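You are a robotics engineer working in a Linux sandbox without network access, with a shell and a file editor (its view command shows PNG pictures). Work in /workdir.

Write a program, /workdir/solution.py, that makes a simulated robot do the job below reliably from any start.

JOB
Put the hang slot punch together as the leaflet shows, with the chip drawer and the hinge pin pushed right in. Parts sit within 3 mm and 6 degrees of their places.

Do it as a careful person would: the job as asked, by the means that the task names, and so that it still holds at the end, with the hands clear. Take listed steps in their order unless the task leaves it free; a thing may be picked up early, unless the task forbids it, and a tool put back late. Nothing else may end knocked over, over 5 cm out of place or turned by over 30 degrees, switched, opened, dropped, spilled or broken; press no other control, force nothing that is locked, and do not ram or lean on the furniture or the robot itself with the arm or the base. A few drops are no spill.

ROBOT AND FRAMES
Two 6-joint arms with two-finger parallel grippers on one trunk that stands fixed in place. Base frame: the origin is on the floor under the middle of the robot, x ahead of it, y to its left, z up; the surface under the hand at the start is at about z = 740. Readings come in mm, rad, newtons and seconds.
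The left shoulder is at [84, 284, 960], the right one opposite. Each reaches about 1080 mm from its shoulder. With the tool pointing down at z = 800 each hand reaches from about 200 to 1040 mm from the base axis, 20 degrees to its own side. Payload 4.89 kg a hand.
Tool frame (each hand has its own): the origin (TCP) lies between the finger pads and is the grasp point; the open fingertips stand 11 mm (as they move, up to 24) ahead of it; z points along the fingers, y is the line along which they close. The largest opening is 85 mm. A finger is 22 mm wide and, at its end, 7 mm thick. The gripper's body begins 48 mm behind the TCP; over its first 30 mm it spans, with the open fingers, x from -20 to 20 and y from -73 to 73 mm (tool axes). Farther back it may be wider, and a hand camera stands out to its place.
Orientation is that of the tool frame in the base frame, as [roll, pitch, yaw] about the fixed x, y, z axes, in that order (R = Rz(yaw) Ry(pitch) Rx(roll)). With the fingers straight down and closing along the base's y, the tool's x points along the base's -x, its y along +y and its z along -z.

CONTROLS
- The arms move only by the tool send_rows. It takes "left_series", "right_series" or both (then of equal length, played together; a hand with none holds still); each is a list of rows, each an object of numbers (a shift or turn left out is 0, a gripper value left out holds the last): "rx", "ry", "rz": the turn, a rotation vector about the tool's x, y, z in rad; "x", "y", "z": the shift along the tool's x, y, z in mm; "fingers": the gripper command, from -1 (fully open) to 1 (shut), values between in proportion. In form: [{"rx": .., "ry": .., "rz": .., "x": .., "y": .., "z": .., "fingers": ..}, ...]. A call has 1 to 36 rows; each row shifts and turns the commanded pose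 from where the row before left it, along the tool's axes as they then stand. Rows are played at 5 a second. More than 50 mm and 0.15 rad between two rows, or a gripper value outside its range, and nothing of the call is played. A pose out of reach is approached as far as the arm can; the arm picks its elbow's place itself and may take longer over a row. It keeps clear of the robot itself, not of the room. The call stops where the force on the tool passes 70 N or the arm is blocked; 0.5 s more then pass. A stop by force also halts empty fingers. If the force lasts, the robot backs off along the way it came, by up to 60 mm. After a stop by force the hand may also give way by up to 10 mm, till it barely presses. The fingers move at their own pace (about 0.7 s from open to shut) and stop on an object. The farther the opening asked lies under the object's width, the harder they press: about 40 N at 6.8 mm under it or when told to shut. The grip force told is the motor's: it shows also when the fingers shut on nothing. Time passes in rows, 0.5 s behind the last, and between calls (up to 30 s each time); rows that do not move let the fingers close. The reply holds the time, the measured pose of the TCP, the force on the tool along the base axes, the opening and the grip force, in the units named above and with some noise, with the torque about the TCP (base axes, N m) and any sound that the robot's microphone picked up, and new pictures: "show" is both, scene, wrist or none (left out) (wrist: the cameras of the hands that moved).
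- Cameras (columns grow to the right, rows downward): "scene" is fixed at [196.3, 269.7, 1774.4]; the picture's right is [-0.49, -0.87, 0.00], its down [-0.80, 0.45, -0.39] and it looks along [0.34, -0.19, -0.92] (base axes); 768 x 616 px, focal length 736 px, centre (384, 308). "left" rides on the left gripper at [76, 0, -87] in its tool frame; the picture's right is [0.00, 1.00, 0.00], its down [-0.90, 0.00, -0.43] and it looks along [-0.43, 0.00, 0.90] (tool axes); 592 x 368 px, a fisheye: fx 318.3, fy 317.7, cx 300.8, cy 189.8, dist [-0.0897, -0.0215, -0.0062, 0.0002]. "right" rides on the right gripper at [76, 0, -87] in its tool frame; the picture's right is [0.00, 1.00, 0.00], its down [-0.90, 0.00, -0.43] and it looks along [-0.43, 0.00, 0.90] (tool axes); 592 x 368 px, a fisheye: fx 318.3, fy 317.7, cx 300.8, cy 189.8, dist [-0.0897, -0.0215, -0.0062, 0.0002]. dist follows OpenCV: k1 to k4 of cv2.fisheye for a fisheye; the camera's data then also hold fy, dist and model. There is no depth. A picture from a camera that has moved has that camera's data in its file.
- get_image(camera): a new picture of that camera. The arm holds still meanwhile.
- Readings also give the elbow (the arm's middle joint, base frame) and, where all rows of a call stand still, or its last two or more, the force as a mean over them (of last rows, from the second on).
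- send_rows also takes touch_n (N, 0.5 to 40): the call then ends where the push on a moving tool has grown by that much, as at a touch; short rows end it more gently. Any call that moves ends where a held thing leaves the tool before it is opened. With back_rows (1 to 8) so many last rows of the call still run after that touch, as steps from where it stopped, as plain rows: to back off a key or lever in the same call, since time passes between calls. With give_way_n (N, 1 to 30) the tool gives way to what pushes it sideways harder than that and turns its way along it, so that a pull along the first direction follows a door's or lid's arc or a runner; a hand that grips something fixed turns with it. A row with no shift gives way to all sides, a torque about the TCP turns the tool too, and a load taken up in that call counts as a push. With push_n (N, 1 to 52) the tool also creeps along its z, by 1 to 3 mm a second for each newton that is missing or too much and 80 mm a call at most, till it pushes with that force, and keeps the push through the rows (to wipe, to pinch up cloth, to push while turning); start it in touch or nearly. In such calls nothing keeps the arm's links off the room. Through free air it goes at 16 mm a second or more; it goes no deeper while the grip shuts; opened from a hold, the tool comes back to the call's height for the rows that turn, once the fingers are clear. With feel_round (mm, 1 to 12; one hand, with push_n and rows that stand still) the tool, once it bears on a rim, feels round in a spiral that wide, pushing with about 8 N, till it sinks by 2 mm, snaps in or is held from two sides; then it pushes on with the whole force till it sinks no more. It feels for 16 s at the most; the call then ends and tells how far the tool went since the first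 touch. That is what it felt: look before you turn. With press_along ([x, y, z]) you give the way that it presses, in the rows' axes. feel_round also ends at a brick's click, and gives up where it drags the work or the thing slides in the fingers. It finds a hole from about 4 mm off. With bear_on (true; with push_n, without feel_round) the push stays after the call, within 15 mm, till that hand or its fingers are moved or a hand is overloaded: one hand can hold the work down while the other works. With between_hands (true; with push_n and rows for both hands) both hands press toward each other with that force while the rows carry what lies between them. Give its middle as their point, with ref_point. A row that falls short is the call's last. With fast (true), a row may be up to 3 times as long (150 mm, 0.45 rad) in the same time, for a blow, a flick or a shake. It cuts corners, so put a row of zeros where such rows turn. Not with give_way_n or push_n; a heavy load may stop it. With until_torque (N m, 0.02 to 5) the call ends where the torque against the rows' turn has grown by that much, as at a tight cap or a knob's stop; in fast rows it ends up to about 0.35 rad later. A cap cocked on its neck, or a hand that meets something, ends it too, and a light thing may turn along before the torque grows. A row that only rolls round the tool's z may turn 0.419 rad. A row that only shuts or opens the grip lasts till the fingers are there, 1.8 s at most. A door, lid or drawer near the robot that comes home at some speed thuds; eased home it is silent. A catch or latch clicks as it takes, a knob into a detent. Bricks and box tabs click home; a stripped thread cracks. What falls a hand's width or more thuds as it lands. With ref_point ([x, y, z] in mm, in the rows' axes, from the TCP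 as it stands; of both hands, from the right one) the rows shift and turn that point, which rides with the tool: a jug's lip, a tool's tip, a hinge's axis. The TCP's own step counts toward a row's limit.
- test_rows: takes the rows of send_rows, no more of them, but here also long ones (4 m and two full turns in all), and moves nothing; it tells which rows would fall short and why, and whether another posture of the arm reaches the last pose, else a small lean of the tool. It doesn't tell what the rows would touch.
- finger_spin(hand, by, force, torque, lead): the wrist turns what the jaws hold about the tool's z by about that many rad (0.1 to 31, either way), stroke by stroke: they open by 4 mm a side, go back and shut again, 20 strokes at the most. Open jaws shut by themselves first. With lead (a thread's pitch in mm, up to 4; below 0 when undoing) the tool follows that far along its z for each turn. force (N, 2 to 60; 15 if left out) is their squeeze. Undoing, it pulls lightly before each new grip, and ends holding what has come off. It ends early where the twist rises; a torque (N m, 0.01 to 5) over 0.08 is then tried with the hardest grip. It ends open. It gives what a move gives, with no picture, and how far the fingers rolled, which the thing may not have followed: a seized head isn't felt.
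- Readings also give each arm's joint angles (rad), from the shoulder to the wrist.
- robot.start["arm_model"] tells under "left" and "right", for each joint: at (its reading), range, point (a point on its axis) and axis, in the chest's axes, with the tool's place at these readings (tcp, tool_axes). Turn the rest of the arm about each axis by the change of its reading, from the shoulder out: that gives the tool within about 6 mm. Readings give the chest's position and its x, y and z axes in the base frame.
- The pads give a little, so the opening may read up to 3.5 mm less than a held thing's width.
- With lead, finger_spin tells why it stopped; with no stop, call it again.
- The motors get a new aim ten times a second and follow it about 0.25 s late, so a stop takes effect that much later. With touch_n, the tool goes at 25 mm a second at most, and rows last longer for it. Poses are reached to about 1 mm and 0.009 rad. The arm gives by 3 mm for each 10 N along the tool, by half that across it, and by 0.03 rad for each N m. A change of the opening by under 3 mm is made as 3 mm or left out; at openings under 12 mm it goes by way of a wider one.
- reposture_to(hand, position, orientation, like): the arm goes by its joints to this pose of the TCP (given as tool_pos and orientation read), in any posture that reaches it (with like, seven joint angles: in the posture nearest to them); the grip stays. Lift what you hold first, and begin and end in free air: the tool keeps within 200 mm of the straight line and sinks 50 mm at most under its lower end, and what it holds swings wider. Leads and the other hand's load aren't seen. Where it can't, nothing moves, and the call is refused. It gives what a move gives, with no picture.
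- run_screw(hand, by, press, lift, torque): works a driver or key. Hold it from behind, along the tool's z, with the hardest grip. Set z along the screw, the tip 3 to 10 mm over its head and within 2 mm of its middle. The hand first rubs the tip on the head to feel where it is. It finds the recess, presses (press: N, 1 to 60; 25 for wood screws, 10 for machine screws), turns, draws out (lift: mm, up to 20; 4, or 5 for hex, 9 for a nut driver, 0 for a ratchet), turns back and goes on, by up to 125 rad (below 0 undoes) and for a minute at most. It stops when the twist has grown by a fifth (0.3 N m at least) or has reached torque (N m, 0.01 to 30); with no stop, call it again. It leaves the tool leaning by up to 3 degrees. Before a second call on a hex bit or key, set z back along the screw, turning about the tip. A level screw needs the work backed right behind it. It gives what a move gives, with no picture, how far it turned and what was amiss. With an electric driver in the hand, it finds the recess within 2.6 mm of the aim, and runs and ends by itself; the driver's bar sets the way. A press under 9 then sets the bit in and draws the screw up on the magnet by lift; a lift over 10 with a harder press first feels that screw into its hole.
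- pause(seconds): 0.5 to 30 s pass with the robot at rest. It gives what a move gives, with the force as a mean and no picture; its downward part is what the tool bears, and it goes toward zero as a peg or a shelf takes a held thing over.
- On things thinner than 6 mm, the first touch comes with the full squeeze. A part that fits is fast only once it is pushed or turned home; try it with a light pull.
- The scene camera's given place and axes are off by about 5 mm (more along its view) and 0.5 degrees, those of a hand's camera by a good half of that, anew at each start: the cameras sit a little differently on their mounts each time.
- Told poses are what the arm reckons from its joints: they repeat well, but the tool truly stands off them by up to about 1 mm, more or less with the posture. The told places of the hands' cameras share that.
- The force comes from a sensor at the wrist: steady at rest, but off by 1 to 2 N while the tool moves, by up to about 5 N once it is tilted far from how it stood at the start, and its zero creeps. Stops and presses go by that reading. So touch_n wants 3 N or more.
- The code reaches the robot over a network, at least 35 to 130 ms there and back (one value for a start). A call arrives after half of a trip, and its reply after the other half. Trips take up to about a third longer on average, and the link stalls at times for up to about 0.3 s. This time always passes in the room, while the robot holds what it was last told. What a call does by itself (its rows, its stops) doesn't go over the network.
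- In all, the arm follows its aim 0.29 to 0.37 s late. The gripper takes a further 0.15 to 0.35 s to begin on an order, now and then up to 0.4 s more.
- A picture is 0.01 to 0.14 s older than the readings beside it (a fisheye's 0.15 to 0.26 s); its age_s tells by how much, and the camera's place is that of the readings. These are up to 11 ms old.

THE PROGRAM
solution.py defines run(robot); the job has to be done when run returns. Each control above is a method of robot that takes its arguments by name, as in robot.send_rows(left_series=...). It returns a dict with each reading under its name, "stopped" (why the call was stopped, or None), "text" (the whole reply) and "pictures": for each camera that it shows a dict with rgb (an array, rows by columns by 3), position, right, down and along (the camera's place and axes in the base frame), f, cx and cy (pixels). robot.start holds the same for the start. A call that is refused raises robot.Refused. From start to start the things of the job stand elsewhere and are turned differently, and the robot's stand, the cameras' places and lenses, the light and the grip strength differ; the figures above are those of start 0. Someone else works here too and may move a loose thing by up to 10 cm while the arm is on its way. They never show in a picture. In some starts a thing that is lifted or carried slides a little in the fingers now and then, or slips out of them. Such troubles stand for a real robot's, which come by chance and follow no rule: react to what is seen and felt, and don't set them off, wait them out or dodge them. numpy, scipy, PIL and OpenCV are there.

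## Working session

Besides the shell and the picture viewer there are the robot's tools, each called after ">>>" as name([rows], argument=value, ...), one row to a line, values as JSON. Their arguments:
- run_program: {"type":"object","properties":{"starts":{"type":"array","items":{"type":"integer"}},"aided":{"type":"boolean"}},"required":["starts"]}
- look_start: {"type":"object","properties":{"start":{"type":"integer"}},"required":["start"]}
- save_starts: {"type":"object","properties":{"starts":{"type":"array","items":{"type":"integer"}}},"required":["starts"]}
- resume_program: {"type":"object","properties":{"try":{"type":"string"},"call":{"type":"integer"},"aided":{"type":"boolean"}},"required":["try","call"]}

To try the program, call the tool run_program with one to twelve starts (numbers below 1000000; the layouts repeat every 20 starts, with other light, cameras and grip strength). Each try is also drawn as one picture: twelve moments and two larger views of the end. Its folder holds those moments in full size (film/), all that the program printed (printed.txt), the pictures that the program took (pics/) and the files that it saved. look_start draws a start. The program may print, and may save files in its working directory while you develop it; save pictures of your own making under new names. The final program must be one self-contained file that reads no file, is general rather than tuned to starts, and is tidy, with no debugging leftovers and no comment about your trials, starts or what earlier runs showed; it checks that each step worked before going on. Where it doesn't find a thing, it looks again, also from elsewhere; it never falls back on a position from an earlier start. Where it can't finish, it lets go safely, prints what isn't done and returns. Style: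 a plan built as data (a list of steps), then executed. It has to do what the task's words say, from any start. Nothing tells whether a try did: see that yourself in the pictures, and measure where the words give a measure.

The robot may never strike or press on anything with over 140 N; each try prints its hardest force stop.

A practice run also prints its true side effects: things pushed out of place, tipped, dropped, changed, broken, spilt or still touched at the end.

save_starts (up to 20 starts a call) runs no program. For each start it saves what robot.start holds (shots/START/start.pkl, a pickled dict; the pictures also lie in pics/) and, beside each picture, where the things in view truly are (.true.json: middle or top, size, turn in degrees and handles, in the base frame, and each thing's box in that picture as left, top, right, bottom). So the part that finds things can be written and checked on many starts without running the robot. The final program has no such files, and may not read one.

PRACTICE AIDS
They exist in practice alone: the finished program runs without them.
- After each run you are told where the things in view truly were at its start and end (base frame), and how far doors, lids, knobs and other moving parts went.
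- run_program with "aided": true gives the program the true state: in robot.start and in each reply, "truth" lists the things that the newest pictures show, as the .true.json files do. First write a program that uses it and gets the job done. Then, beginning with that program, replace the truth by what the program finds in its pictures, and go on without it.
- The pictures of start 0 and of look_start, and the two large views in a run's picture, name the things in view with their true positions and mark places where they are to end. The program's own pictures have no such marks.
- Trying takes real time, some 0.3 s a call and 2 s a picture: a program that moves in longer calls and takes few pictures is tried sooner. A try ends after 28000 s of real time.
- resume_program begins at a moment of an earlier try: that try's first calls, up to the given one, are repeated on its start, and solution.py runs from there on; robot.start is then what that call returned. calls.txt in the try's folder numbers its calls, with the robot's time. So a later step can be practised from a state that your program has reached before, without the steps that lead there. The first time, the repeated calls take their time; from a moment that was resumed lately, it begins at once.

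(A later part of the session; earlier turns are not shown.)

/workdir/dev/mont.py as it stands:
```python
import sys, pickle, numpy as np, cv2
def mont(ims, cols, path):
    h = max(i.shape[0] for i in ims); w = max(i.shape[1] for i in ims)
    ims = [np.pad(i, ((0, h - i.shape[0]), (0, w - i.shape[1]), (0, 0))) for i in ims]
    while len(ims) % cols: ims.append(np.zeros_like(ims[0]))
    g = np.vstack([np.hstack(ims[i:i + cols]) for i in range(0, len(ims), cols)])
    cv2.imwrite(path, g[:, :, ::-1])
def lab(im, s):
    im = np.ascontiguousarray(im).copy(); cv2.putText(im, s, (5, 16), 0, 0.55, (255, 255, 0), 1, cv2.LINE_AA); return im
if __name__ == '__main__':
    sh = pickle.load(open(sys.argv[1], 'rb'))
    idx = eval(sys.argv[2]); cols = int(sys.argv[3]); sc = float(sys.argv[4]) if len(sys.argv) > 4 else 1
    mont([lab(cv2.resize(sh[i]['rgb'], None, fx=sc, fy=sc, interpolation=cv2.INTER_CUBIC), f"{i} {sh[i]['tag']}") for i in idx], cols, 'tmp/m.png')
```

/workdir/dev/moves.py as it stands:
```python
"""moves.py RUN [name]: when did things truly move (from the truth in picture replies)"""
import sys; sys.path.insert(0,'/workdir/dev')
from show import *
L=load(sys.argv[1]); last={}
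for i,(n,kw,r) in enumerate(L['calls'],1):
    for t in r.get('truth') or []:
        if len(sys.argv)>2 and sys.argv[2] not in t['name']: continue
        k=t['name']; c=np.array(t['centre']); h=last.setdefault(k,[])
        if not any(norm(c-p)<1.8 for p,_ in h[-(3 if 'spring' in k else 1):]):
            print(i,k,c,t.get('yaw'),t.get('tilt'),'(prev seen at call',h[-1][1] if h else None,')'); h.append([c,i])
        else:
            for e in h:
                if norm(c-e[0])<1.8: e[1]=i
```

>>> run_program(starts=[207,208,209,210,211,212,213,214], aided=true)

```text
start 207: the program ran to its end; ended at 2201 s after 1150 calls; force stops 0; side effects: none; picture: runs/026_start207/film.png
truly, at the start (base frame, mm): chip drawer middle [532.0, -275.0, 754.0], turned -60.0 degrees; die plate middle [444.0, 204.0, 756.0], turned -90.0 degrees; guide block middle [558.0, 204.0, 757.0], turned -90.0 degrees; return spring middle [671.0, 118.0, 754.0], turned 32.0 degrees; return spring middle [533.0, 323.0, 754.0], turned -61.0 degrees; punch head middle [356.0, 35.0, 752.0], turned 105.0 degrees; slot punch lever middle [444.0, -125.0, 753.0], turned 147.0 degrees; hinge pin middle [473.0, -364.0, 749.0], turned -89.0 degrees; punch leaflet middle [858.0, 119.0, 873.0], turned -98.0 degrees; slot punch body middle [574.0, 34.0, 781.0], turned -90.0 degrees
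truly, at the end (base frame, mm): chip drawer middle [555.0, 30.0, 756.0], turned -91.0 degrees; die plate middle [566.0, 42.0, 768.0], turned -91.0 degrees; guide block middle [570.0, 42.0, 775.0], turned -91.0 degrees; return spring middle [579.0, 59.0, 788.0], turned -71.0 degrees; punch head middle [575.0, 42.0, 791.0], turned -91.0 degrees; slot punch lever middle [575.0, 42.0, 808.0], turned -91.0 degrees; hinge pin middle [620.0, 34.0, 806.0], turned -91.0 degrees
turned punch head [-0.54  0.02  0.84]
turning guide block the guide block has moved
turned guide block [ 0. -0.  1.]
turned slot punch lever [0.14 0.   0.99]
chip drawer: the slot punch lever is not to be seen
return spring: injected drop at [473. 320. 770.]
return spring: injected drop at [598.  46. 796.]
slot punch lever: the fingers cannot get at the slot punch lever
slot punch lever: the left camera cannot get a view
slot punch lever: the fingers missed the slot punch lever
The punch is put together.
cpu 568 pictures 293

start 208: the program ran to its end; ended at 1656 s after 848 calls; force stops 0; side effects: none; picture: runs/026_start208/film.png
truly, at the start (base frame, mm): chip drawer middle [394.0, -137.0, 754.0], turned -144.0 degrees; die plate middle [344.0, 154.0, 756.0], turned -90.0 degrees; guide block middle [458.0, 154.0, 757.0], turned -90.0 degrees; return spring middle [264.0, 157.0, 754.0], turned 43.0 degrees; return spring middle [372.0, 3.0, 754.0], turned 100.0 degrees; punch head middle [581.0, 83.0, 754.0], turned -131.0 degrees; slot punch lever middle [563.0, -148.0, 753.0], turned -171.0 degrees; hinge pin middle [391.0, -284.0, 751.0], turned 137.0 degrees; slot punch body middle [474.0, -16.0, 781.0], turned -90.0 degrees; punch leaflet middle [759.0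, 1.0, 873.0], turned -94.0 degrees; grey work mat middle [432.0, -16.0, 755.0], turned -90.0 degrees
truly, at the end (base frame, mm): chip drawer middle [453.0, -27.0, 756.0], turned -90.0 degrees; die plate middle [464.0, -15.0, 768.0], turned -89.0 degrees; guide block middle [468.0, -15.0, 775.0], turned -90.0 degrees; return spring middle [264.0, 157.0, 754.0], turned 43.0 degrees; return spring middle [375.0, 286.0, 754.0], turned 104.0 degrees; punch head middle [497.0, 295.0, 754.0], turned 78.0 degrees; slot punch lever middle [564.0, -165.0, 753.0], turned 175.0 degrees; hinge pin middle [392.0, -283.0, 751.0], turned 137.0 degrees
turned punch head [-0.54 -0.    0.84]
turning slot punch lever the right arm was stopped: stopped in row 5 (right hand): the held thing left the tool; the commanded pose is now the measured one
turning slot punch lever the right arm was stopped: stopped in row 5 (right hand): the held thing left the tool; the commanded pose is now the measured one
turned slot punch lever [0.13 0.   0.99]
turning guide block the left arm was stopped: stopped in row 20 (left hand): the held thing left the tool; the commanded pose is now the measured one
turned guide block [0. 0. 1.]
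return spring: injected drop at [374. 256. 771.]
return spring: the fingers cannot get at the return spring
return spring: the fingers cannot get at the return spring
return spring: the fingers cannot get at the return spring
return spring: the fingers cannot get at the return spring
return spring: the fingers cannot get at the return spring
return spring: the return spring is not to be seen
Not done: return spring, return spring, punch head, slot punch lever, hinge pin
cpu 540 pictures 225

start 209: the program ran to its end; ended at 958 s after 437 calls; force stops 0; side effects: none; picture: runs/026_start209/film.png
truly, at the start (base frame, mm): chip drawer middle [332.0, -86.0, 754.0], turned 69.0 degrees; die plate middle [344.0, 204.0, 756.0], turned -90.0 degrees; guide block middle [458.0, 204.0, 757.0], turned -90.0 degrees; return spring middle [381.0, 368.0, 754.0], turned -164.0 degrees; return spring middle [304.0, 292.0, 754.0], turned -117.0 degrees; punch head middle [461.0, 418.0, 754.0], turned -92.0 degrees; slot punch lever middle [457.0, -250.0, 753.0], turned -75.0 degrees; hinge pin middle [289.0, -330.0, 751.0], turned 43.0 degrees; slot punch body middle [474.0, 34.0, 781.0], turned -90.0 degrees; punch leaflet middle [759.0, 18.0, 873.0], turned -96.0 degrees; grey work mat middle [432.0, 34.0, 755.0], turned -90.0 degrees
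truly, at the end (base frame, mm): chip drawer middle [454.0, 24.0, 756.0], turned -89.0 degrees; die plate middle [464.0, 36.0, 768.0], turned -89.0 degrees; guide block middle [468.0, 37.0, 775.0], turned -89.0 degrees; return spring middle [381.0, 368.0, 754.0], turned -164.0 degrees; return spring middle [378.0, 323.0, 754.0], turned -120.0 degrees; punch head middle [462.0, 316.0, 764.0], turned 121.0 degrees; slot punch lever middle [459.0, -278.0, 753.0], turned -113.0 degrees; hinge pin middle [289.0, -330.0, 751.0], turned 43.0 degrees; slot punch body middle [474.0, 36.0, 781.0], turned -89.0 degrees
turned punch head [ 0.2   0.   -0.98]
turned slot punch lever [0.13 0.02 0.99]
turned chip drawer [ 0.01 -0.08 -1.  ]
return spring: injected drop at [375. 322. 771.]
return spring: the fingers cannot get at the return spring
return spring: the fingers cannot get at the return spring
return spring: the fingers cannot get at the return spring
return spring: the fingers cannot get at the return spring
return spring: the fingers cannot get at the return spring
return spring: the fingers cannot get at the return spring
Not done: return spring, return spring, punch head, slot punch lever, hinge pin
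cpu 380 pictures 97

start 210: the program ran to its end; ended at 1896 s after 997 calls; force stops 0; side effects: none; picture: runs/026_start210/film.png
truly, at the start (base frame, mm): chip drawer middle [405.0, -147.0, 754.0], turned -140.0 degrees; die plate middle [444.0, 254.0, 756.0], turned -90.0 degrees; guide block middle [558.0, 254.0, 757.0], turned -90.0 degrees; return spring middle [541.0, 428.0, 754.0], turned 106.0 degrees; return spring middle [576.0, 186.0, 754.0], turned 128.0 degrees; punch head middle [450.0, 387.0, 765.0], turned -79.0 degrees; slot punch lever middle [442.0, -338.0, 750.0], turned 1.0 degrees; hinge pin middle [602.0, -200.0, 751.0], turned -116.0 degrees; slot punch body middle [574.0, 84.0, 781.0], turned -90.0 degrees; grey work mat middle [532.0, 84.0, 755.0], turned -90.0 degrees; punch leaflet middle [867.0, 19.0, 873.0], turned -103.0 degrees
truly, at the end (base frame, mm): chip drawer middle [555.0, 77.0, 756.0], turned -91.0 degrees; die plate middle [566.0, 89.0, 768.0], turned -91.0 degrees; guide block middle [570.0, 89.0, 775.0], turned -91.0 degrees; return spring middle [580.0, 105.0, 788.0], turned -26.0 degrees; punch head middle [575.0, 88.0, 791.0], turned -91.0 degrees; slot punch lever middle [575.0, 89.0, 808.0], turned -91.0 degrees; hinge pin middle [621.0, 80.0, 806.0], turned -92.0 degrees
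turned punch head [ 0.2   0.01 -0.98]
turning guide block the left arm was stopped: stopped in row 19 (left hand): the force on the tool changed by as much as was asked; the commanded pose now lies on the row's line, as far along as the tool got
turned guide block [-1.   -0.01  0.  ]
turned slot punch lever [ 0.15  0.02 -0.99]
return spring: injected drop at [475. 359. 771.]
return spring: the return spring is not to be seen
return spring: injected drop at [599.  96. 797.]
The punch is put together.
cpu 409 pictures 235

start 211: the program ran to its end; ended at 1441 s after 760 calls; force stops 0; side effects: none; picture: runs/026_start211/film.png
truly, at the start (base frame, mm): chip drawer middle [411.0, -112.0, 754.0], turned 4.0 degrees; die plate middle [444.0, 154.0, 756.0], turned -90.0 degrees; guide block middle [558.0, 154.0, 757.0], turned -90.0 degrees; return spring middle [441.0, 55.0, 754.0], turned 132.0 degrees; return spring middle [532.0, 397.0, 745.0], turned 0.0 degrees; punch head middle [604.0, 280.0, 754.0], turned -104.0 degrees; slot punch lever middle [652.0, 119.0, 753.0], turned 36.0 degrees; hinge pin middle [468.0, -176.0, 751.0], turned 30.0 degrees; slot punch body middle [574.0, -16.0, 781.0], turned -90.0 degrees; grey work mat middle [532.0, -16.0, 755.0], turned -90.0 degrees; punch leaflet middle [832.0, -39.0, 873.0], turned -91.0 degrees
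truly, at the end (base frame, mm): chip drawer middle [553.0, -24.0, 756.0], turned -90.0 degrees; die plate middle [564.0, -11.0, 768.0], turned -90.0 degrees; guide block middle [568.0, -11.0, 775.0], turned 90.0 degrees; return spring middle [577.0, 5.0, 788.0], turned 22.0 degrees; punch head middle [573.0, -11.0, 791.0], turned -90.0 degrees; slot punch lever middle [573.0, -11.0, 808.0], turned -90.0 degrees; hinge pin middle [619.0, -18.0, 806.0], turned -90.0 degrees
turned punch head [ 0.19 -0.01 -0.98]
turning guide block the fingers missed the guide block
turned guide block [0.04 0.   1.  ]
turned chip drawer [ 0.   -0.08 -1.  ]
die plate: the left arm was stopped: stopped in row 7 (left hand): the held thing left the tool; the commanded pose is now the measured one
return spring: injected drop at [474. 267. 770.]
return spring: the left arm was stopped: stopped in row 9 (left hand): the force on the tool changed by as much as was asked; the commanded pose now lies on the row's line, as far along as the tool got
The punch is put together.
cpu 233 pictures 169

start 212: the program ran to its end; ended at 1165 s after 504 calls; force stops 0; side effects: none; picture: runs/026_start212/film.png
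truly, at the start (base frame, mm): chip drawer middle [344.0, -182.0, 754.0], turned -97.0 degrees; die plate middle [394.0, 254.0, 756.0], turned -90.0 degrees; guide block middle [508.0, 254.0, 757.0], turned -90.0 degrees; return spring middle [419.0, 162.0, 754.0], turned 27.0 degrees; return spring middle [375.0, 383.0, 754.0], turned -71.0 degrees; punch head middle [545.0, 411.0, 754.0], turned -47.0 degrees; slot punch lever middle [495.0, -184.0, 753.0], turned 75.0 degrees; hinge pin middle [500.0, -281.0, 751.0], turned -179.0 degrees; slot punch body middle [524.0, 84.0, 781.0], turned -90.0 degrees; punch leaflet middle [800.0, 169.0, 873.0], turned -94.0 degrees; grey work mat middle [482.0, 84.0, 755.0], turned -90.0 degrees
truly, at the end (base frame, mm): chip drawer middle [504.0, 71.0, 756.0], turned -89.0 degrees; die plate middle [514.0, 84.0, 768.0], turned -89.0 degrees; guide block middle [518.0, 83.0, 775.0], turned -89.0 degrees; return spring middle [528.0, 67.0, 788.0], turned 27.0 degrees; return spring middle [425.0, 389.0, 754.0], turned -67.0 degrees; punch head middle [523.0, 372.0, 764.0], turned 120.0 degrees; slot punch lever middle [495.0, -184.0, 753.0], turned 75.0 degrees; hinge pin middle [500.0, -280.0, 751.0], turned -179.0 degrees
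turned punch head [ 0.2   0.   -0.98]
turned guide block [-0.  1. -0.]
turned chip drawer [-0. -0.  1.]
return spring: injected drop at [423. 356. 771.]
return spring: the fingers cannot get at the return spring
return spring: the fingers cannot get at the return spring
return spring: the fingers cannot get at the return spring
return spring: the fingers cannot get at the return spring
return spring: the fingers cannot get at the return spring
return spring: the fingers cannot get at the return spring
return spring: the fingers cannot get at the return spring
Not done: return spring, punch head, slot punch lever, hinge pin
cpu 493 pictures 119

start 213: the program ran to its end; ended at 2482 s after 1179 calls; force stops 0; side effects: none; picture: runs/026_start213/film.png
truly, at the start (base frame, mm): chip drawer middle [584.0, -304.0, 754.0], turned -6.0 degrees; die plate middle [444.0, 154.0, 756.0], turned -90.0 degrees; guide block middle [558.0, 154.0, 757.0], turned -90.0 degrees; return spring middle [650.0, 261.0, 754.0], turned -63.0 degrees; return spring middle [447.0, 213.0, 754.0], turned -101.0 degrees; punch head middle [543.0, 343.0, 754.0], turned -123.0 degrees; slot punch lever middle [412.0, -64.0, 753.0], turned 83.0 degrees; hinge pin middle [426.0, -421.0, 749.0], turned 169.0 degrees; slot punch body middle [574.0, -16.0, 781.0], turned -90.0 degrees; grey work mat middle [532.0, -16.0, 755.0], turned -90.0 degrees; punch leaflet middle [823.0, -100.0, 873.0], turned -90.0 degrees
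truly, at the end (base frame, mm): chip drawer middle [563.0, -19.0, 756.0], turned -83.0 degrees; die plate middle [572.0, -5.0, 768.0], turned -83.0 degrees; guide block middle [575.0, -4.0, 775.0], turned 97.0 degrees; return spring middle [582.0, 14.0, 788.0], turned 77.0 degrees; punch head middle [580.0, -4.0, 791.0], turned -83.0 degrees; slot punch lever middle [580.0, -3.0, 808.0], turned -83.0 degrees; hinge pin middle [626.0, -5.0, 806.0], turned -83.0 degrees
turned punch head [ 0.2   0.01 -0.98]
turned guide block [0.06 0.   1.  ]
turned chip drawer [-0.  0.  1.]
return spring: injected drop at [474. 277. 771.]
return spring: the fingers cannot get at the return spring
return spring: the fingers cannot get at the return spring
return spring: injected drop at [599. -14. 796.]
return spring: the fingers cannot get at the return spring
return spring: the fingers met something by the return spring
return spring: the fingers missed the return spring
The punch is put together.
cpu 1130 pictures 286

start 214: the program ran to its end; ended at 1590 s after 883 calls; force stops 0; side effects: none; picture: runs/026_start214/film.png
truly, at the start (base frame, mm): chip drawer middle [227.0, -140.0, 754.0], turned 142.0 degrees; die plate middle [294.0, 154.0, 756.0], turned -90.0 degrees; guide block middle [408.0, 154.0, 757.0], turned -90.0 degrees; return spring middle [385.0, 76.0, 754.0], turned 53.0 degrees; return spring middle [415.0, 336.0, 754.0], turned 66.0 degrees; punch head middle [480.0, 277.0, 754.0], turned -28.0 degrees; slot punch lever middle [506.0, -211.0, 753.0], turned 124.0 degrees; hinge pin middle [376.0, -232.0, 751.0], turned -16.0 degrees; punch leaflet middle [709.0, -87.0, 873.0], turned -84.0 degrees; slot punch body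 middle [424.0, -16.0, 781.0], turned -90.0 degrees; grey work mat middle [382.0, -16.0, 755.0], turned -90.0 degrees
truly, at the end (base frame, mm): chip drawer middle [408.0, -25.0, 756.0], turned -93.0 degrees; die plate middle [419.0, -12.0, 768.0], turned -93.0 degrees; guide block middle [423.0, -12.0, 775.0], turned 87.0 degrees; return spring middle [434.0, 5.0, 788.0], turned -29.0 degrees; punch head middle [428.0, -13.0, 791.0], turned -93.0 degrees; slot punch lever middle [428.0, -13.0, 808.0], turned -93.0 degrees; hinge pin middle [474.0, -22.0, 806.0], turned -93.0 degrees; slot punch body middle [429.0, -12.0, 781.0], turned -93.0 degrees; punch leaflet middle [709.0, -87.0, 873.0], turned -84.0 degrees
turned punch head [-0.54 -0.    0.84]
turned guide block [0.06 0.   1.  ]
turning chip drawer the right arm falls short
turned chip drawer [-0.01  0.    1.  ]
return spring: injected drop at [324. 264. 771.]
return spring: injected drop at [452. -20. 796.]
The punch is put together.
cpu 463 pictures 186
```

```bash
cd /workdir; for s in 207 208 209 210 211 212 213 214; do echo "== $s"; grep -A14 "injected drop" runs/026_start$s/debug.txt | head -0; awk '/injected drop/{c=1} c' runs/026_start$s/debug.txt | grep "found return\|\] push\|pushed\|refused\|cannot\|injected\|set down return\|pick" | cut -c1-135 | head -9; done
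```

```text
== 207
[527] return spring: injected drop at [473. 320. 770.]
[542] found return spring [473.4 320.  753.2] [ 0. -0.  1.] 23 [0.7  0.74] 0.52
[543] push left 5.5 [424.7 338.3 760.8] [425.  304.3 760.8] -89
[546] pushed [425.1 305.1 760. ] None
[559] found return spring [474.7 288.8 753.4] [0.001 0.001 1.   ] 28 [0.66 0.65] 0.9
[563] pick left [474.7 280.8 774.1] [ 0. -0.  0.] 87 (0, 0, 9) 31.6 moved [ 0.3  0.  -0.2] [0.66 0.66 0.6 ]
[589] found return spring [532.4 322.8 753.9] [ 0.    -0.001  1.   ] 73 [0.68 0.5 ] 0.76
[592] pick left [532.5 322.3 774.7] [ 0. -0.  0.] 2 (0, 0, 9) 31.6 moved [ 0.1 -0.5 -0.1] [0.68 0.52 0.66]
[602] return spring: injected drop at [598.  46. 796.]
== 208
[381] return spring: injected drop at [374. 256. 771.]
[397] found return spring [374.9 255.1 754. ] [-0. -0.  1.] -2 [0.66 0.69] 0.37
[403] found return spring [455.4 172.  751.6] [-1.  0. -0.] -3 [0.21 0.23] 0.1
[435] found return spring [375.3 255.2 753.1] [-0.  0.  1.] 159 [0.8  0.76] 0.93
[436] return spring: the fingers cannot get at the return spring
[442] found return spring [375.2 255.2 753.5] [0.001 0.001 1.   ] 149 [0.7  0.61] 0.41
[454] found return spring [459.9 139.6 751. ] [-1.  0.  0.] -137 [0.39 0.38] 0.14
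[460] found return spring [458.3 170.4 751. ] [-1. -0. -0.] 136 [0.2  0.17] 0.07
[492] found return spring [374.9 255.3 753.6] [-0. -0.  1.] 171 [0.61 0.69] 0.48
== 209
[386] return spring: injected drop at [375. 322. 771.]
[401] found return spring [378.  322.9 753.3] [ 0.    -0.001  1.   ] -22 [0.58 0.77] 0.81
[402] return spring: the fingers cannot get at the return spring
[408] found return spring [378.2 323.  753. ] [0. 0. 1.] -4 [0.82 0.6 ] 0.68
[409] return spring: the fingers cannot get at the return spring
[415] found return spring [378.3 322.7 753. ] [ 0.001 -0.     1.   ] 9 [0.78 0.73] 1.03
[416] return spring: the fingers cannot get at the return spring
[422] found return spring [378.  322.8 753.4] [ 0.002 -0.001  1.   ] 3 [0.61 0.84] 0.78
[423] return spring: the fingers cannot get at the return spring
== 210
[393] return spring: injected drop at [475. 359. 771.]
[409] found return spring [473.1 358.7 753.4] [-0.    -0.001  1.   ] 33 [0.71 0.81] 0.33
[415] found return spring [546.5 251.1 751.3] [-1. -0. -0.] 91 [0.37 0.43] 0.13
[421] found return spring [559.8 239.5 751.7] [-1.  0.  0.] -2 [0.33 0.3 ] 0.15
[453] found return spring [480.6 361.  755. ] [-0. -0.  1.] 167 [0.37 0.29] 0.14
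[459] found return spring [554.9 271.4 752.4] [-1. -0.  0.] -2 [0.2  0.28] 0.15
[465] found return spring [559.2 239.3 752.3] [-1. -0. -0.] 0 [0.35 0.35] 0.17
[472] found return spring [561.3  86.2 786.2] [-1.  0. -0.] -169 [0.32 0.31] 0.16
[480] found return spring [616.3  71.6 801.9] [-1.  0. -0.] -120 [0.38 0.16] 0.04
== 211
[386] return spring: injected drop at [474. 267. 770.]
[401] found return spring [474.2 266.3 753.3] [-0.    -0.001  1.   ] -12 [0.68 0.65] 0.31
[407] found return spring [553.2 167.3 750.9] [-1.  0. -0.] -91 [0.41 0.27] 0.13
[439] found return spring [532.3 396.1 744.7] [-1.     0.002  0.002] -39 [0.57 0.57] 0.7
[443] pick left [532.3 384.3 765. ] [ 0.84 -0.    0.  ] -90 (0, 0, 9) 31.6 moved [ 0.1 -0.1 -0.1] [0.57 0.58 0.53]
[473] found return spring [556.7 172.4 751.8] [-1.  0. -0.] -179 [0.21 0.24] 0.1
[485] found return spring [474.1 266.3 753.6] [ 0. -0.  1.] -148 [0.63 0.71] 0.28
[491] found return spring [553.  142.3 751.5] [-1.  0. -0.] 80 [0.3  0.32] 0.12
[523] found return spring [474.3 266.3 753.6] [-0.     0.001  1.   ] 11 [0.65 0.65] 0.64
== 212
[353] return spring: injected drop at [423. 356. 771.]
[368] found return spring [423.9 356.8 753.7] [-0.     0.002  1.   ] 176 [0.7  0.67] 0.48
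[374] found return spring [502.5 268.2 751.5] [-1.  0. -0.] 89 [0.44 0.26] 0.18
[380] found return spring [509.1 241.  751.7] [-1. -0.  0.] -3 [0.33 0.29] 0.14
[412] found return spring [418.8 163.  752.8] [-0.     0.001  1.   ] -2 [0.74 0.62] 0.91
[415] pick left [418.5 162.9 773.6] [ 0. -0.  0.] -1 (0, 0, 9) 31.6 moved [-0.3 -0.  -0.1] [0.73 0.63 0.72]
[442] found return spring [424.1 356.8 753. ] [ 0.    -0.002  1.   ] -169 [0.83 0.67] 0.99
[444] push left 0.2 [377.4 337.2 763.6] [376.9 371.2 763.6] -89
[447] pushed [377.3 372.4 761.1] None
== 213
[354] return spring: injected drop at [474. 277. 771.]
[369] found return spring [475.2 277.9 753.6] [ 0.001 -0.     1.   ] -6 [0.82 0.71] 0.61
[370] push left 5.4 [426.6 296.4 761.2] [426.8 262.4 761.2] -90
[373] pushed [427.7 263.1 760.1] None
[386] found return spring [476.5 246.8 753.1] [-0.     0.001  1.   ] 18 [0.77 0.58] 0.76
[387] push left 4.9 [427.8 265.3 760.7] [428.1 231.3 760.7] -90
[389] pushed [427.9 265.8 761.7] stopped in row 15 (left hand): the force on the tool changed by as much as was asked; the commanded po
[402] found return spring [476.9 247.  753.6] [-0. -0.  1.] 1 [0.71 0.53] 0.8
[403] push left 5.4 [428.3 265.4 761.2] [428.5 231.4 761.2] -90
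== 214
[447] return spring: injected drop at [324. 264. 771.]
[462] found return spring [322.8 266.4 754.1] [-0.001 -0.002  1.   ] 171 [0.73 0.69] 0.21
[468] found return spring [409.5 167.3 751.3] [-1.  0. -0.] -5 [0.37 0.34] 0.16
[475] found return spring [403.5 135.9 753.4] [0. 0. 1.] -6 [0.22 0.21] 0.14
[508] found return spring [300.1 278.8 751.7] [-1. -0.  0.] 0 [0.22 0.26] 0.09
[514] found return spring [406.5 173.2 752.1] [-1. -0. -0.] 11 [0.25 0.3 ] 0.14
[520] found return spring [409.6 136.7 752.3] [-1. -0.  0.] -1 [0.36 0.36] 0.18
[527] found return spring [399.6 -16.7 785.7] [-1. -0.  0.] -54 [0.29 0.3 ] 0.14
[533] found return spring [468.5 -31.3 802. ] [-1.  0. -0.] 14 [0.32 0.27] 0.06
```

```bash
cd /workdir; for s in 207 208 210 211 212 213 214; do echo "== $s"; grep "found guide\|inspect guide\|set down guide\|track guide" runs/026_start$s/debug.txt | cut -c1-120; python3 dev/moves.py 26_$s guide | awk '$6+0<770 || $7+0<770' | tail -1; done 2>&1 | head -70; cat dev/show.py | head -40
```

```text
== 207
[122] found guide block [557.5 203.6 756.4] [-0.001 -0.     1.   ] 0 [0.76 0.71] 0.72
[132] set down guide block [631.04184428 202.94047179 745.56506549] 88.8
[149] found guide block [654.2 203.1 750.6] [ 0.003 -0.002  1.   ] 0 [0.8  0.83] 0.81
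[158] found guide block [640.3 216.6 745. ] [0.059 0.021 0.998] 90 [0.34 0.28] 0.14
[170] found guide block [612.2 267.  751.1] [ 0.003 -0.003  1.   ] -2 [0.76 0.75] 0.76
[398] found guide block [612.4 267.1 751.1] [ 0.002 -0.005  1.   ] -2 [0.84 0.82] 0.82
[484] found guide block [612.6 266.8 750.7] [0.002 0.007 1.   ] -2 [0.8  0.87] 0.82
[507]   track guide block [0.74 0.5  0.25 0.14 0.1  0.11] [ 0.23   0.225 -0.453  0.007 -0.003 -0.003]
[507]   inspect guide block 0.74 [0.21 0.13] [-0.453  0.322  0.009] [0.72 0.65] [573.742  36.782 746.079  -0.001  -0.003
1134 guide block [570.  42. 775.] -91.0 0 (prev seen at call 1133 )
== 208
[187] found guide block [458.  153.9 757.1] [-0.003 -0.006  1.   ] 0 [0.72 0.7 ] 0.7
[198] set down guide block [532.02506149 203.21534531 745.48662653] 0.9
[214] found guide block [564.8 162.2 751.3] [0.015 0.004 1.   ] -96 [0.75 0.69] 0.7
[224] set down guide block [532.02506149 203.21534531 745.48662653] 31.1
[241] found guide block [551.6 214.  750.8] [0.003 0.004 1.   ] -60 [0.66 0.83] 0.7
[330] found guide block [551.6 214.2 750.6] [0.006 0.007 1.   ] -60 [0.73 0.79] 0.74
[361]   track guide block [0.7  0.57 0.28 0.12 0.09 0.1 ] [ 0.37   0.245 -0.143  0.007 -0.009  0.001]
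[361]   inspect guide block 0.7 [0.18 0.14] [-0.143  0.444  0.011] [0.74 0.61] [473.763 -15.073 745.829   0.     -0.001 
357 guide block [468. -15. 775.] -90.0 0 (prev seen at call 356 )
== 210
[124] found guide block [557.8 253.8 757. ] [0.003 0.003 1.   ] 0 [0.83 0.74] 0.77
[137] set down guide block [632.73672682 253.60994663 746.0175726 ] 81.5
[140] set down guide block [632.73672682 253.60994663 746.0175726 ] 6.7
[151] found guide block [632.6 253.8 750.8] [0.006 0.001 1.   ] 0 [0.89 0.82] 0.84
[159] set down guide block [632.73672682 253.60994663 746.0175726 ] 75.4
[176] found guide block [633.1 251.3 768.5] [-1.    -0.007  0.005] 33 [0.7  0.72] 0.67
[349] found guide block [633.3 251.4 768.7] [-1.    -0.007 -0.001] -6 [0.79 0.58] 0.6
[373]   track guide block [0.85 0.3  0.29 0.22 0.22 0.24] [ 0.301  0.083  0.13  -0.001 -0.005  0.006]
[373]   inspect guide block 0.85 [0.26 0.33] [0.13  0.312 0.008] [0.72 0.64] [573.402  85.222 746.158  -0.     -0.004   
980 guide block [569.  90. 775.] -88.0 0 (prev seen at call 979 )
== 211
[101] found guide block [557.7 153.8 757.2] [-0.005  0.001  1.   ] 0 [0.63 0.66] 0.64
[111] set down guide block [632.24931282 233.38723857 745.28943514] 66.3
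[129] found guide block [621.9 216.1 750.8] [ 0.032 -0.001  0.999] 59 [0.6  0.63] 0.61
[150] found guide block [641.2 211.1 749.1] [ 0.016 -0.02   1.   ] 89 [0.28 0.29] 0.28
[162] found guide block [660.1 257.9 750.7] [0.042 0.004 0.999] 89 [0.59 0.68] 0.61
[344] found guide block [660.  258.2 750.9] [ 0.031 -0.     1.   ] 89 [0.64 0.67] 0.65
[366]   track guide block [0.71 0.29 0.32 0.17 0.11 0.12] [ 0.665 -0.049 -0.669 -0.001 -0.065 -0.009]
[366]   inspect guide block 0.71 [0.2  0.14] [-0.669  0.667  0.065] [0.68 0.68] [572.05  -15.626 746.002   0.      0.   
744 guide block [568. -11. 775.] 90.0 180 (prev seen at call 743 )
== 212
[102] found guide block [507.4 255.  756.7] [-0.003  0.003  1.   ] 0 [0.83 0.74] 0.76
[111] set down guide block [581.40875168 313.4998511  745.68604208] 0.8
[128] found guide block [583.4 313.5 774. ] [-0.     1.    -0.002] -90 [0.71 0.76] 0.69
[134] found guide block [583.4 313.4 773.7] [-0.002  1.    -0.002] -90 [0.79 0.56] 0.59
[289] found guide block [583.7 313.7 774.1] [-0.     1.    -0.005] -90 [0.75 0.64] 0.64
[298] set down guide block [581.40875168 313.4998511  745.68604208] 9.7
[309] found guide block [582.2 313.3 751. ] [-0.008 -0.002  1.   ] -151 [0.84 0.89] 0.85
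[332]   track guide block [0.78 0.4  0.3  0.12 0.13 0.14] [ 0.014 -0.217 -0.342  0.009 -0.005  0.002]
[332]   inspect guide block 0.78 [0.25 0.13] [-0.342  0.218  0.011] [0.75 0.59] [524.27   84.749 745.976   0.     -0.002
328 guide block [518.  83. 775.] -89.0 1 (prev seen at call 327 )
== 213
[101] found guide block [557.7 154.1 756.5] [-0.001  0.003  1.   ] 0 [0.79 0.75] 0.76
[111] set down guide block [632.50715501 193.78460291 745.6906146 ] 70.9
[128] found guide block [635.9 194.4 768.3] [-1.    -0.001 -0.005] 10 [0.57 0.82] 0.6
[137] set down guide block [632.50715501 193.78460291 745.6906146 ] 11.6
[154] found guide block [629.5 193.1 749.5] [0.057 0.    0.998] 29 [0.78 0.82] 0.79
[309] found guide block [629.8 193.2 749.6] [0.056 0.004 0.998] 29 [0.77 0.88] 0.8
[333]   track guide block [0.69 0.26 0.27 0.16 0.14 0.15] [ 0.563 -0.291 -0.758 -0.004 -0.054 -0.002]
[333]   inspect guide block 0.69 [0.31 0.08] [-0.758  0.634  0.054] [0.79 0.61] [574.438 -13.973 745.719   0.002  -0.002
1164 guide block [575.  -4. 775.] 97.0 180 (prev seen at call 1163 )
== 214
[121] found guide block [408.1 153.9 756.8] [-0.006 -0.     1.   ] 0 [0.8  0.73] 0.75
[134] set down guide block [482.1541073  194.17708676 745.5106926 ] 71.5
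[152] found guide block [485.  196.1 768.1] [-1.     0.001 -0.005] 15 [0.67 0.74] 0.65
[163] set down guide block [482.1541073  194.17708676 745.5106926 ] 11.9
[180] found guide block [477.8 191.6 749.5] [0.056 0.004 0.998] 30 [0.76 0.84] 0.78
[403] found guide block [478.1 191.8 749.5] [0.058 0.003 0.998] 29 [0.74 0.88] 0.78
"""show.py RUN 'fit indices or name' [cols] : overlays of logged fits"""
import sys, pickle, glob; sys.path.insert(0, '/workdir/dev')
from sol import *
from mont import mont, lab
np.set_printoptions(suppress=True, linewidth=200)
KINDS = {k.name: k for k in (BODY, DRAWER, DIE, GUIDE, SPRING, HEAD, LEVER, PIN)}
SH = {n: k.shape for n, k in KINDS.items()}; SH['mat'] = mat_shape()
def load(run):
    r, _, st = str(run).partition('_')
    return pickle.load(open(glob.glob(f'/workdir/runs/{int(r):03d}_start{st or "*"}/log.pkl')[0], 'rb'))
def getview(L, i, world=None):
    d = L['views'][i]; p = dict(d['picture']); p['rgb'] = cv2.imdecode(p['rgb'], 1)
    v = View(p, Frame(d['mount']), [Frame(T, shape=gripper_shape(o)) for T, o in d['grippers']])
    if world is not None: v.mount.T = inv(v.told) @ world
    return v
def overlay(v, things, blockers=(), size=(560, 420), whole=False, label='', first_only=False, gam=0.65):
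    P = []
    for t in things:
        pts, tan = v.visible(t.shape, t.world, [o for o in (*things, *blockers, *v.grippers) if o is not t])
        if len(pts):
            n, off, w = v.edges(pts, tan, 2); P.append(np.c_[v.project(pts), off, w])
    box = (P[0] if first_only else np.vstack(P))[:, :2] if P else None
    if whole or not P: lo, hi = np.zeros(2, int), v.size
    else: lo, hi = np.maximum(box.min(0) - 20, 0).astype(int), np.minimum(box.max(0) + 20, v.size).astype(int)
    im = v.rgb[lo[1]:hi[1], lo[0]:hi[0]]; sc = min(size[0] / im.shape[1], size[1] / im.shape[0])
    im = (255 * (cv2.resize(im, None, fx=sc, fy=sc, interpolation=cv2.INTER_CUBIC) / 255.) ** gam).astype(np.uint8)
    for x, y, off, w in (np.vstack(P) if P else []):
        c = (0, 0, 255) if w == 0 else ((0, 255, 0) if abs(off) < 0.7 else (255, 0, 0))
        cv2.circle(im, tuple(int(round(a * 8)) for a in (np.array([x, y]) - lo + 0.5) * sc - 0.5), 6, c, -1, cv2.LINE_AA, 3)
    return lab(im, label)
def fit_images(L, k, **kw):
    f = L['fits'][k]
    things = [Frame(T, shape=SH[n]) for n, T, _, _ in f['things']]; bl = [Frame(T, shape=SH[n]) for n, T in f['blockers']]
    return [overlay(getview(L, i, W), things, bl, label=f"f{k} v{i} " + ' '.join(f"{t[0].split()[-1]} {t[3]:.2f}" for t in f['things']), **kw) for i, W in f['views']]
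if __name__ == '__main__':
    L = load(sys.argv[1])
    if len(sys.argv) == 2:
        last = None
        for k, f in enumerate(L['fits']):
            key = ([i for i, _ in f['views']], [t[0].split()[-1] for t in f['things']])
```

```bash
cd /workdir; wc -l src/*; ls; ls runs 2>/dev/null | tail -5; cat dev/build.py
```

```text
    90 src/p1_geometry.py
   271 src/p2_shapes.py
   331 src/p3_vision.py
   184 src/p4_arm.py
   140 src/p5_parts.py
   147 src/p6_bench.py
   351 src/p7_search.py
   532 src/p8_skills.py
   106 src/p9_plan.py
  2152 total
dev
pics
runs
shots
solution.py
src
src_old1
src_old2
src_old3
src_old4
src_old5
src_old6
src_old7
src_old8
start0
tmp
026_start210
026_start211
026_start212
026_start213
026_start214
import sys, glob, re
src = ''.join(open(f).read() for f in sorted(glob.glob('/workdir/src/p*.py')))
open('/workdir/dev/sol.py', 'w').write(src)
if '--final' in sys.argv:
    out = ''.join(l for l in src.splitlines(True) if not l.rstrip().endswith('# debug'))
else:
    src = ''.join(l.replace('print(', '_dbg(') if l.rstrip().endswith('# debug') else l for l in src.splitlines(True))
    out = src + '\n\n' + ''.join(open(a).read() for a in sys.argv[1:] if a.endswith('.py')) + open('/workdir/dev/hook.py').read()
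open('/workdir/solution.py', 'w').write(out)
compile(out, 'solution.py', 'exec')
```

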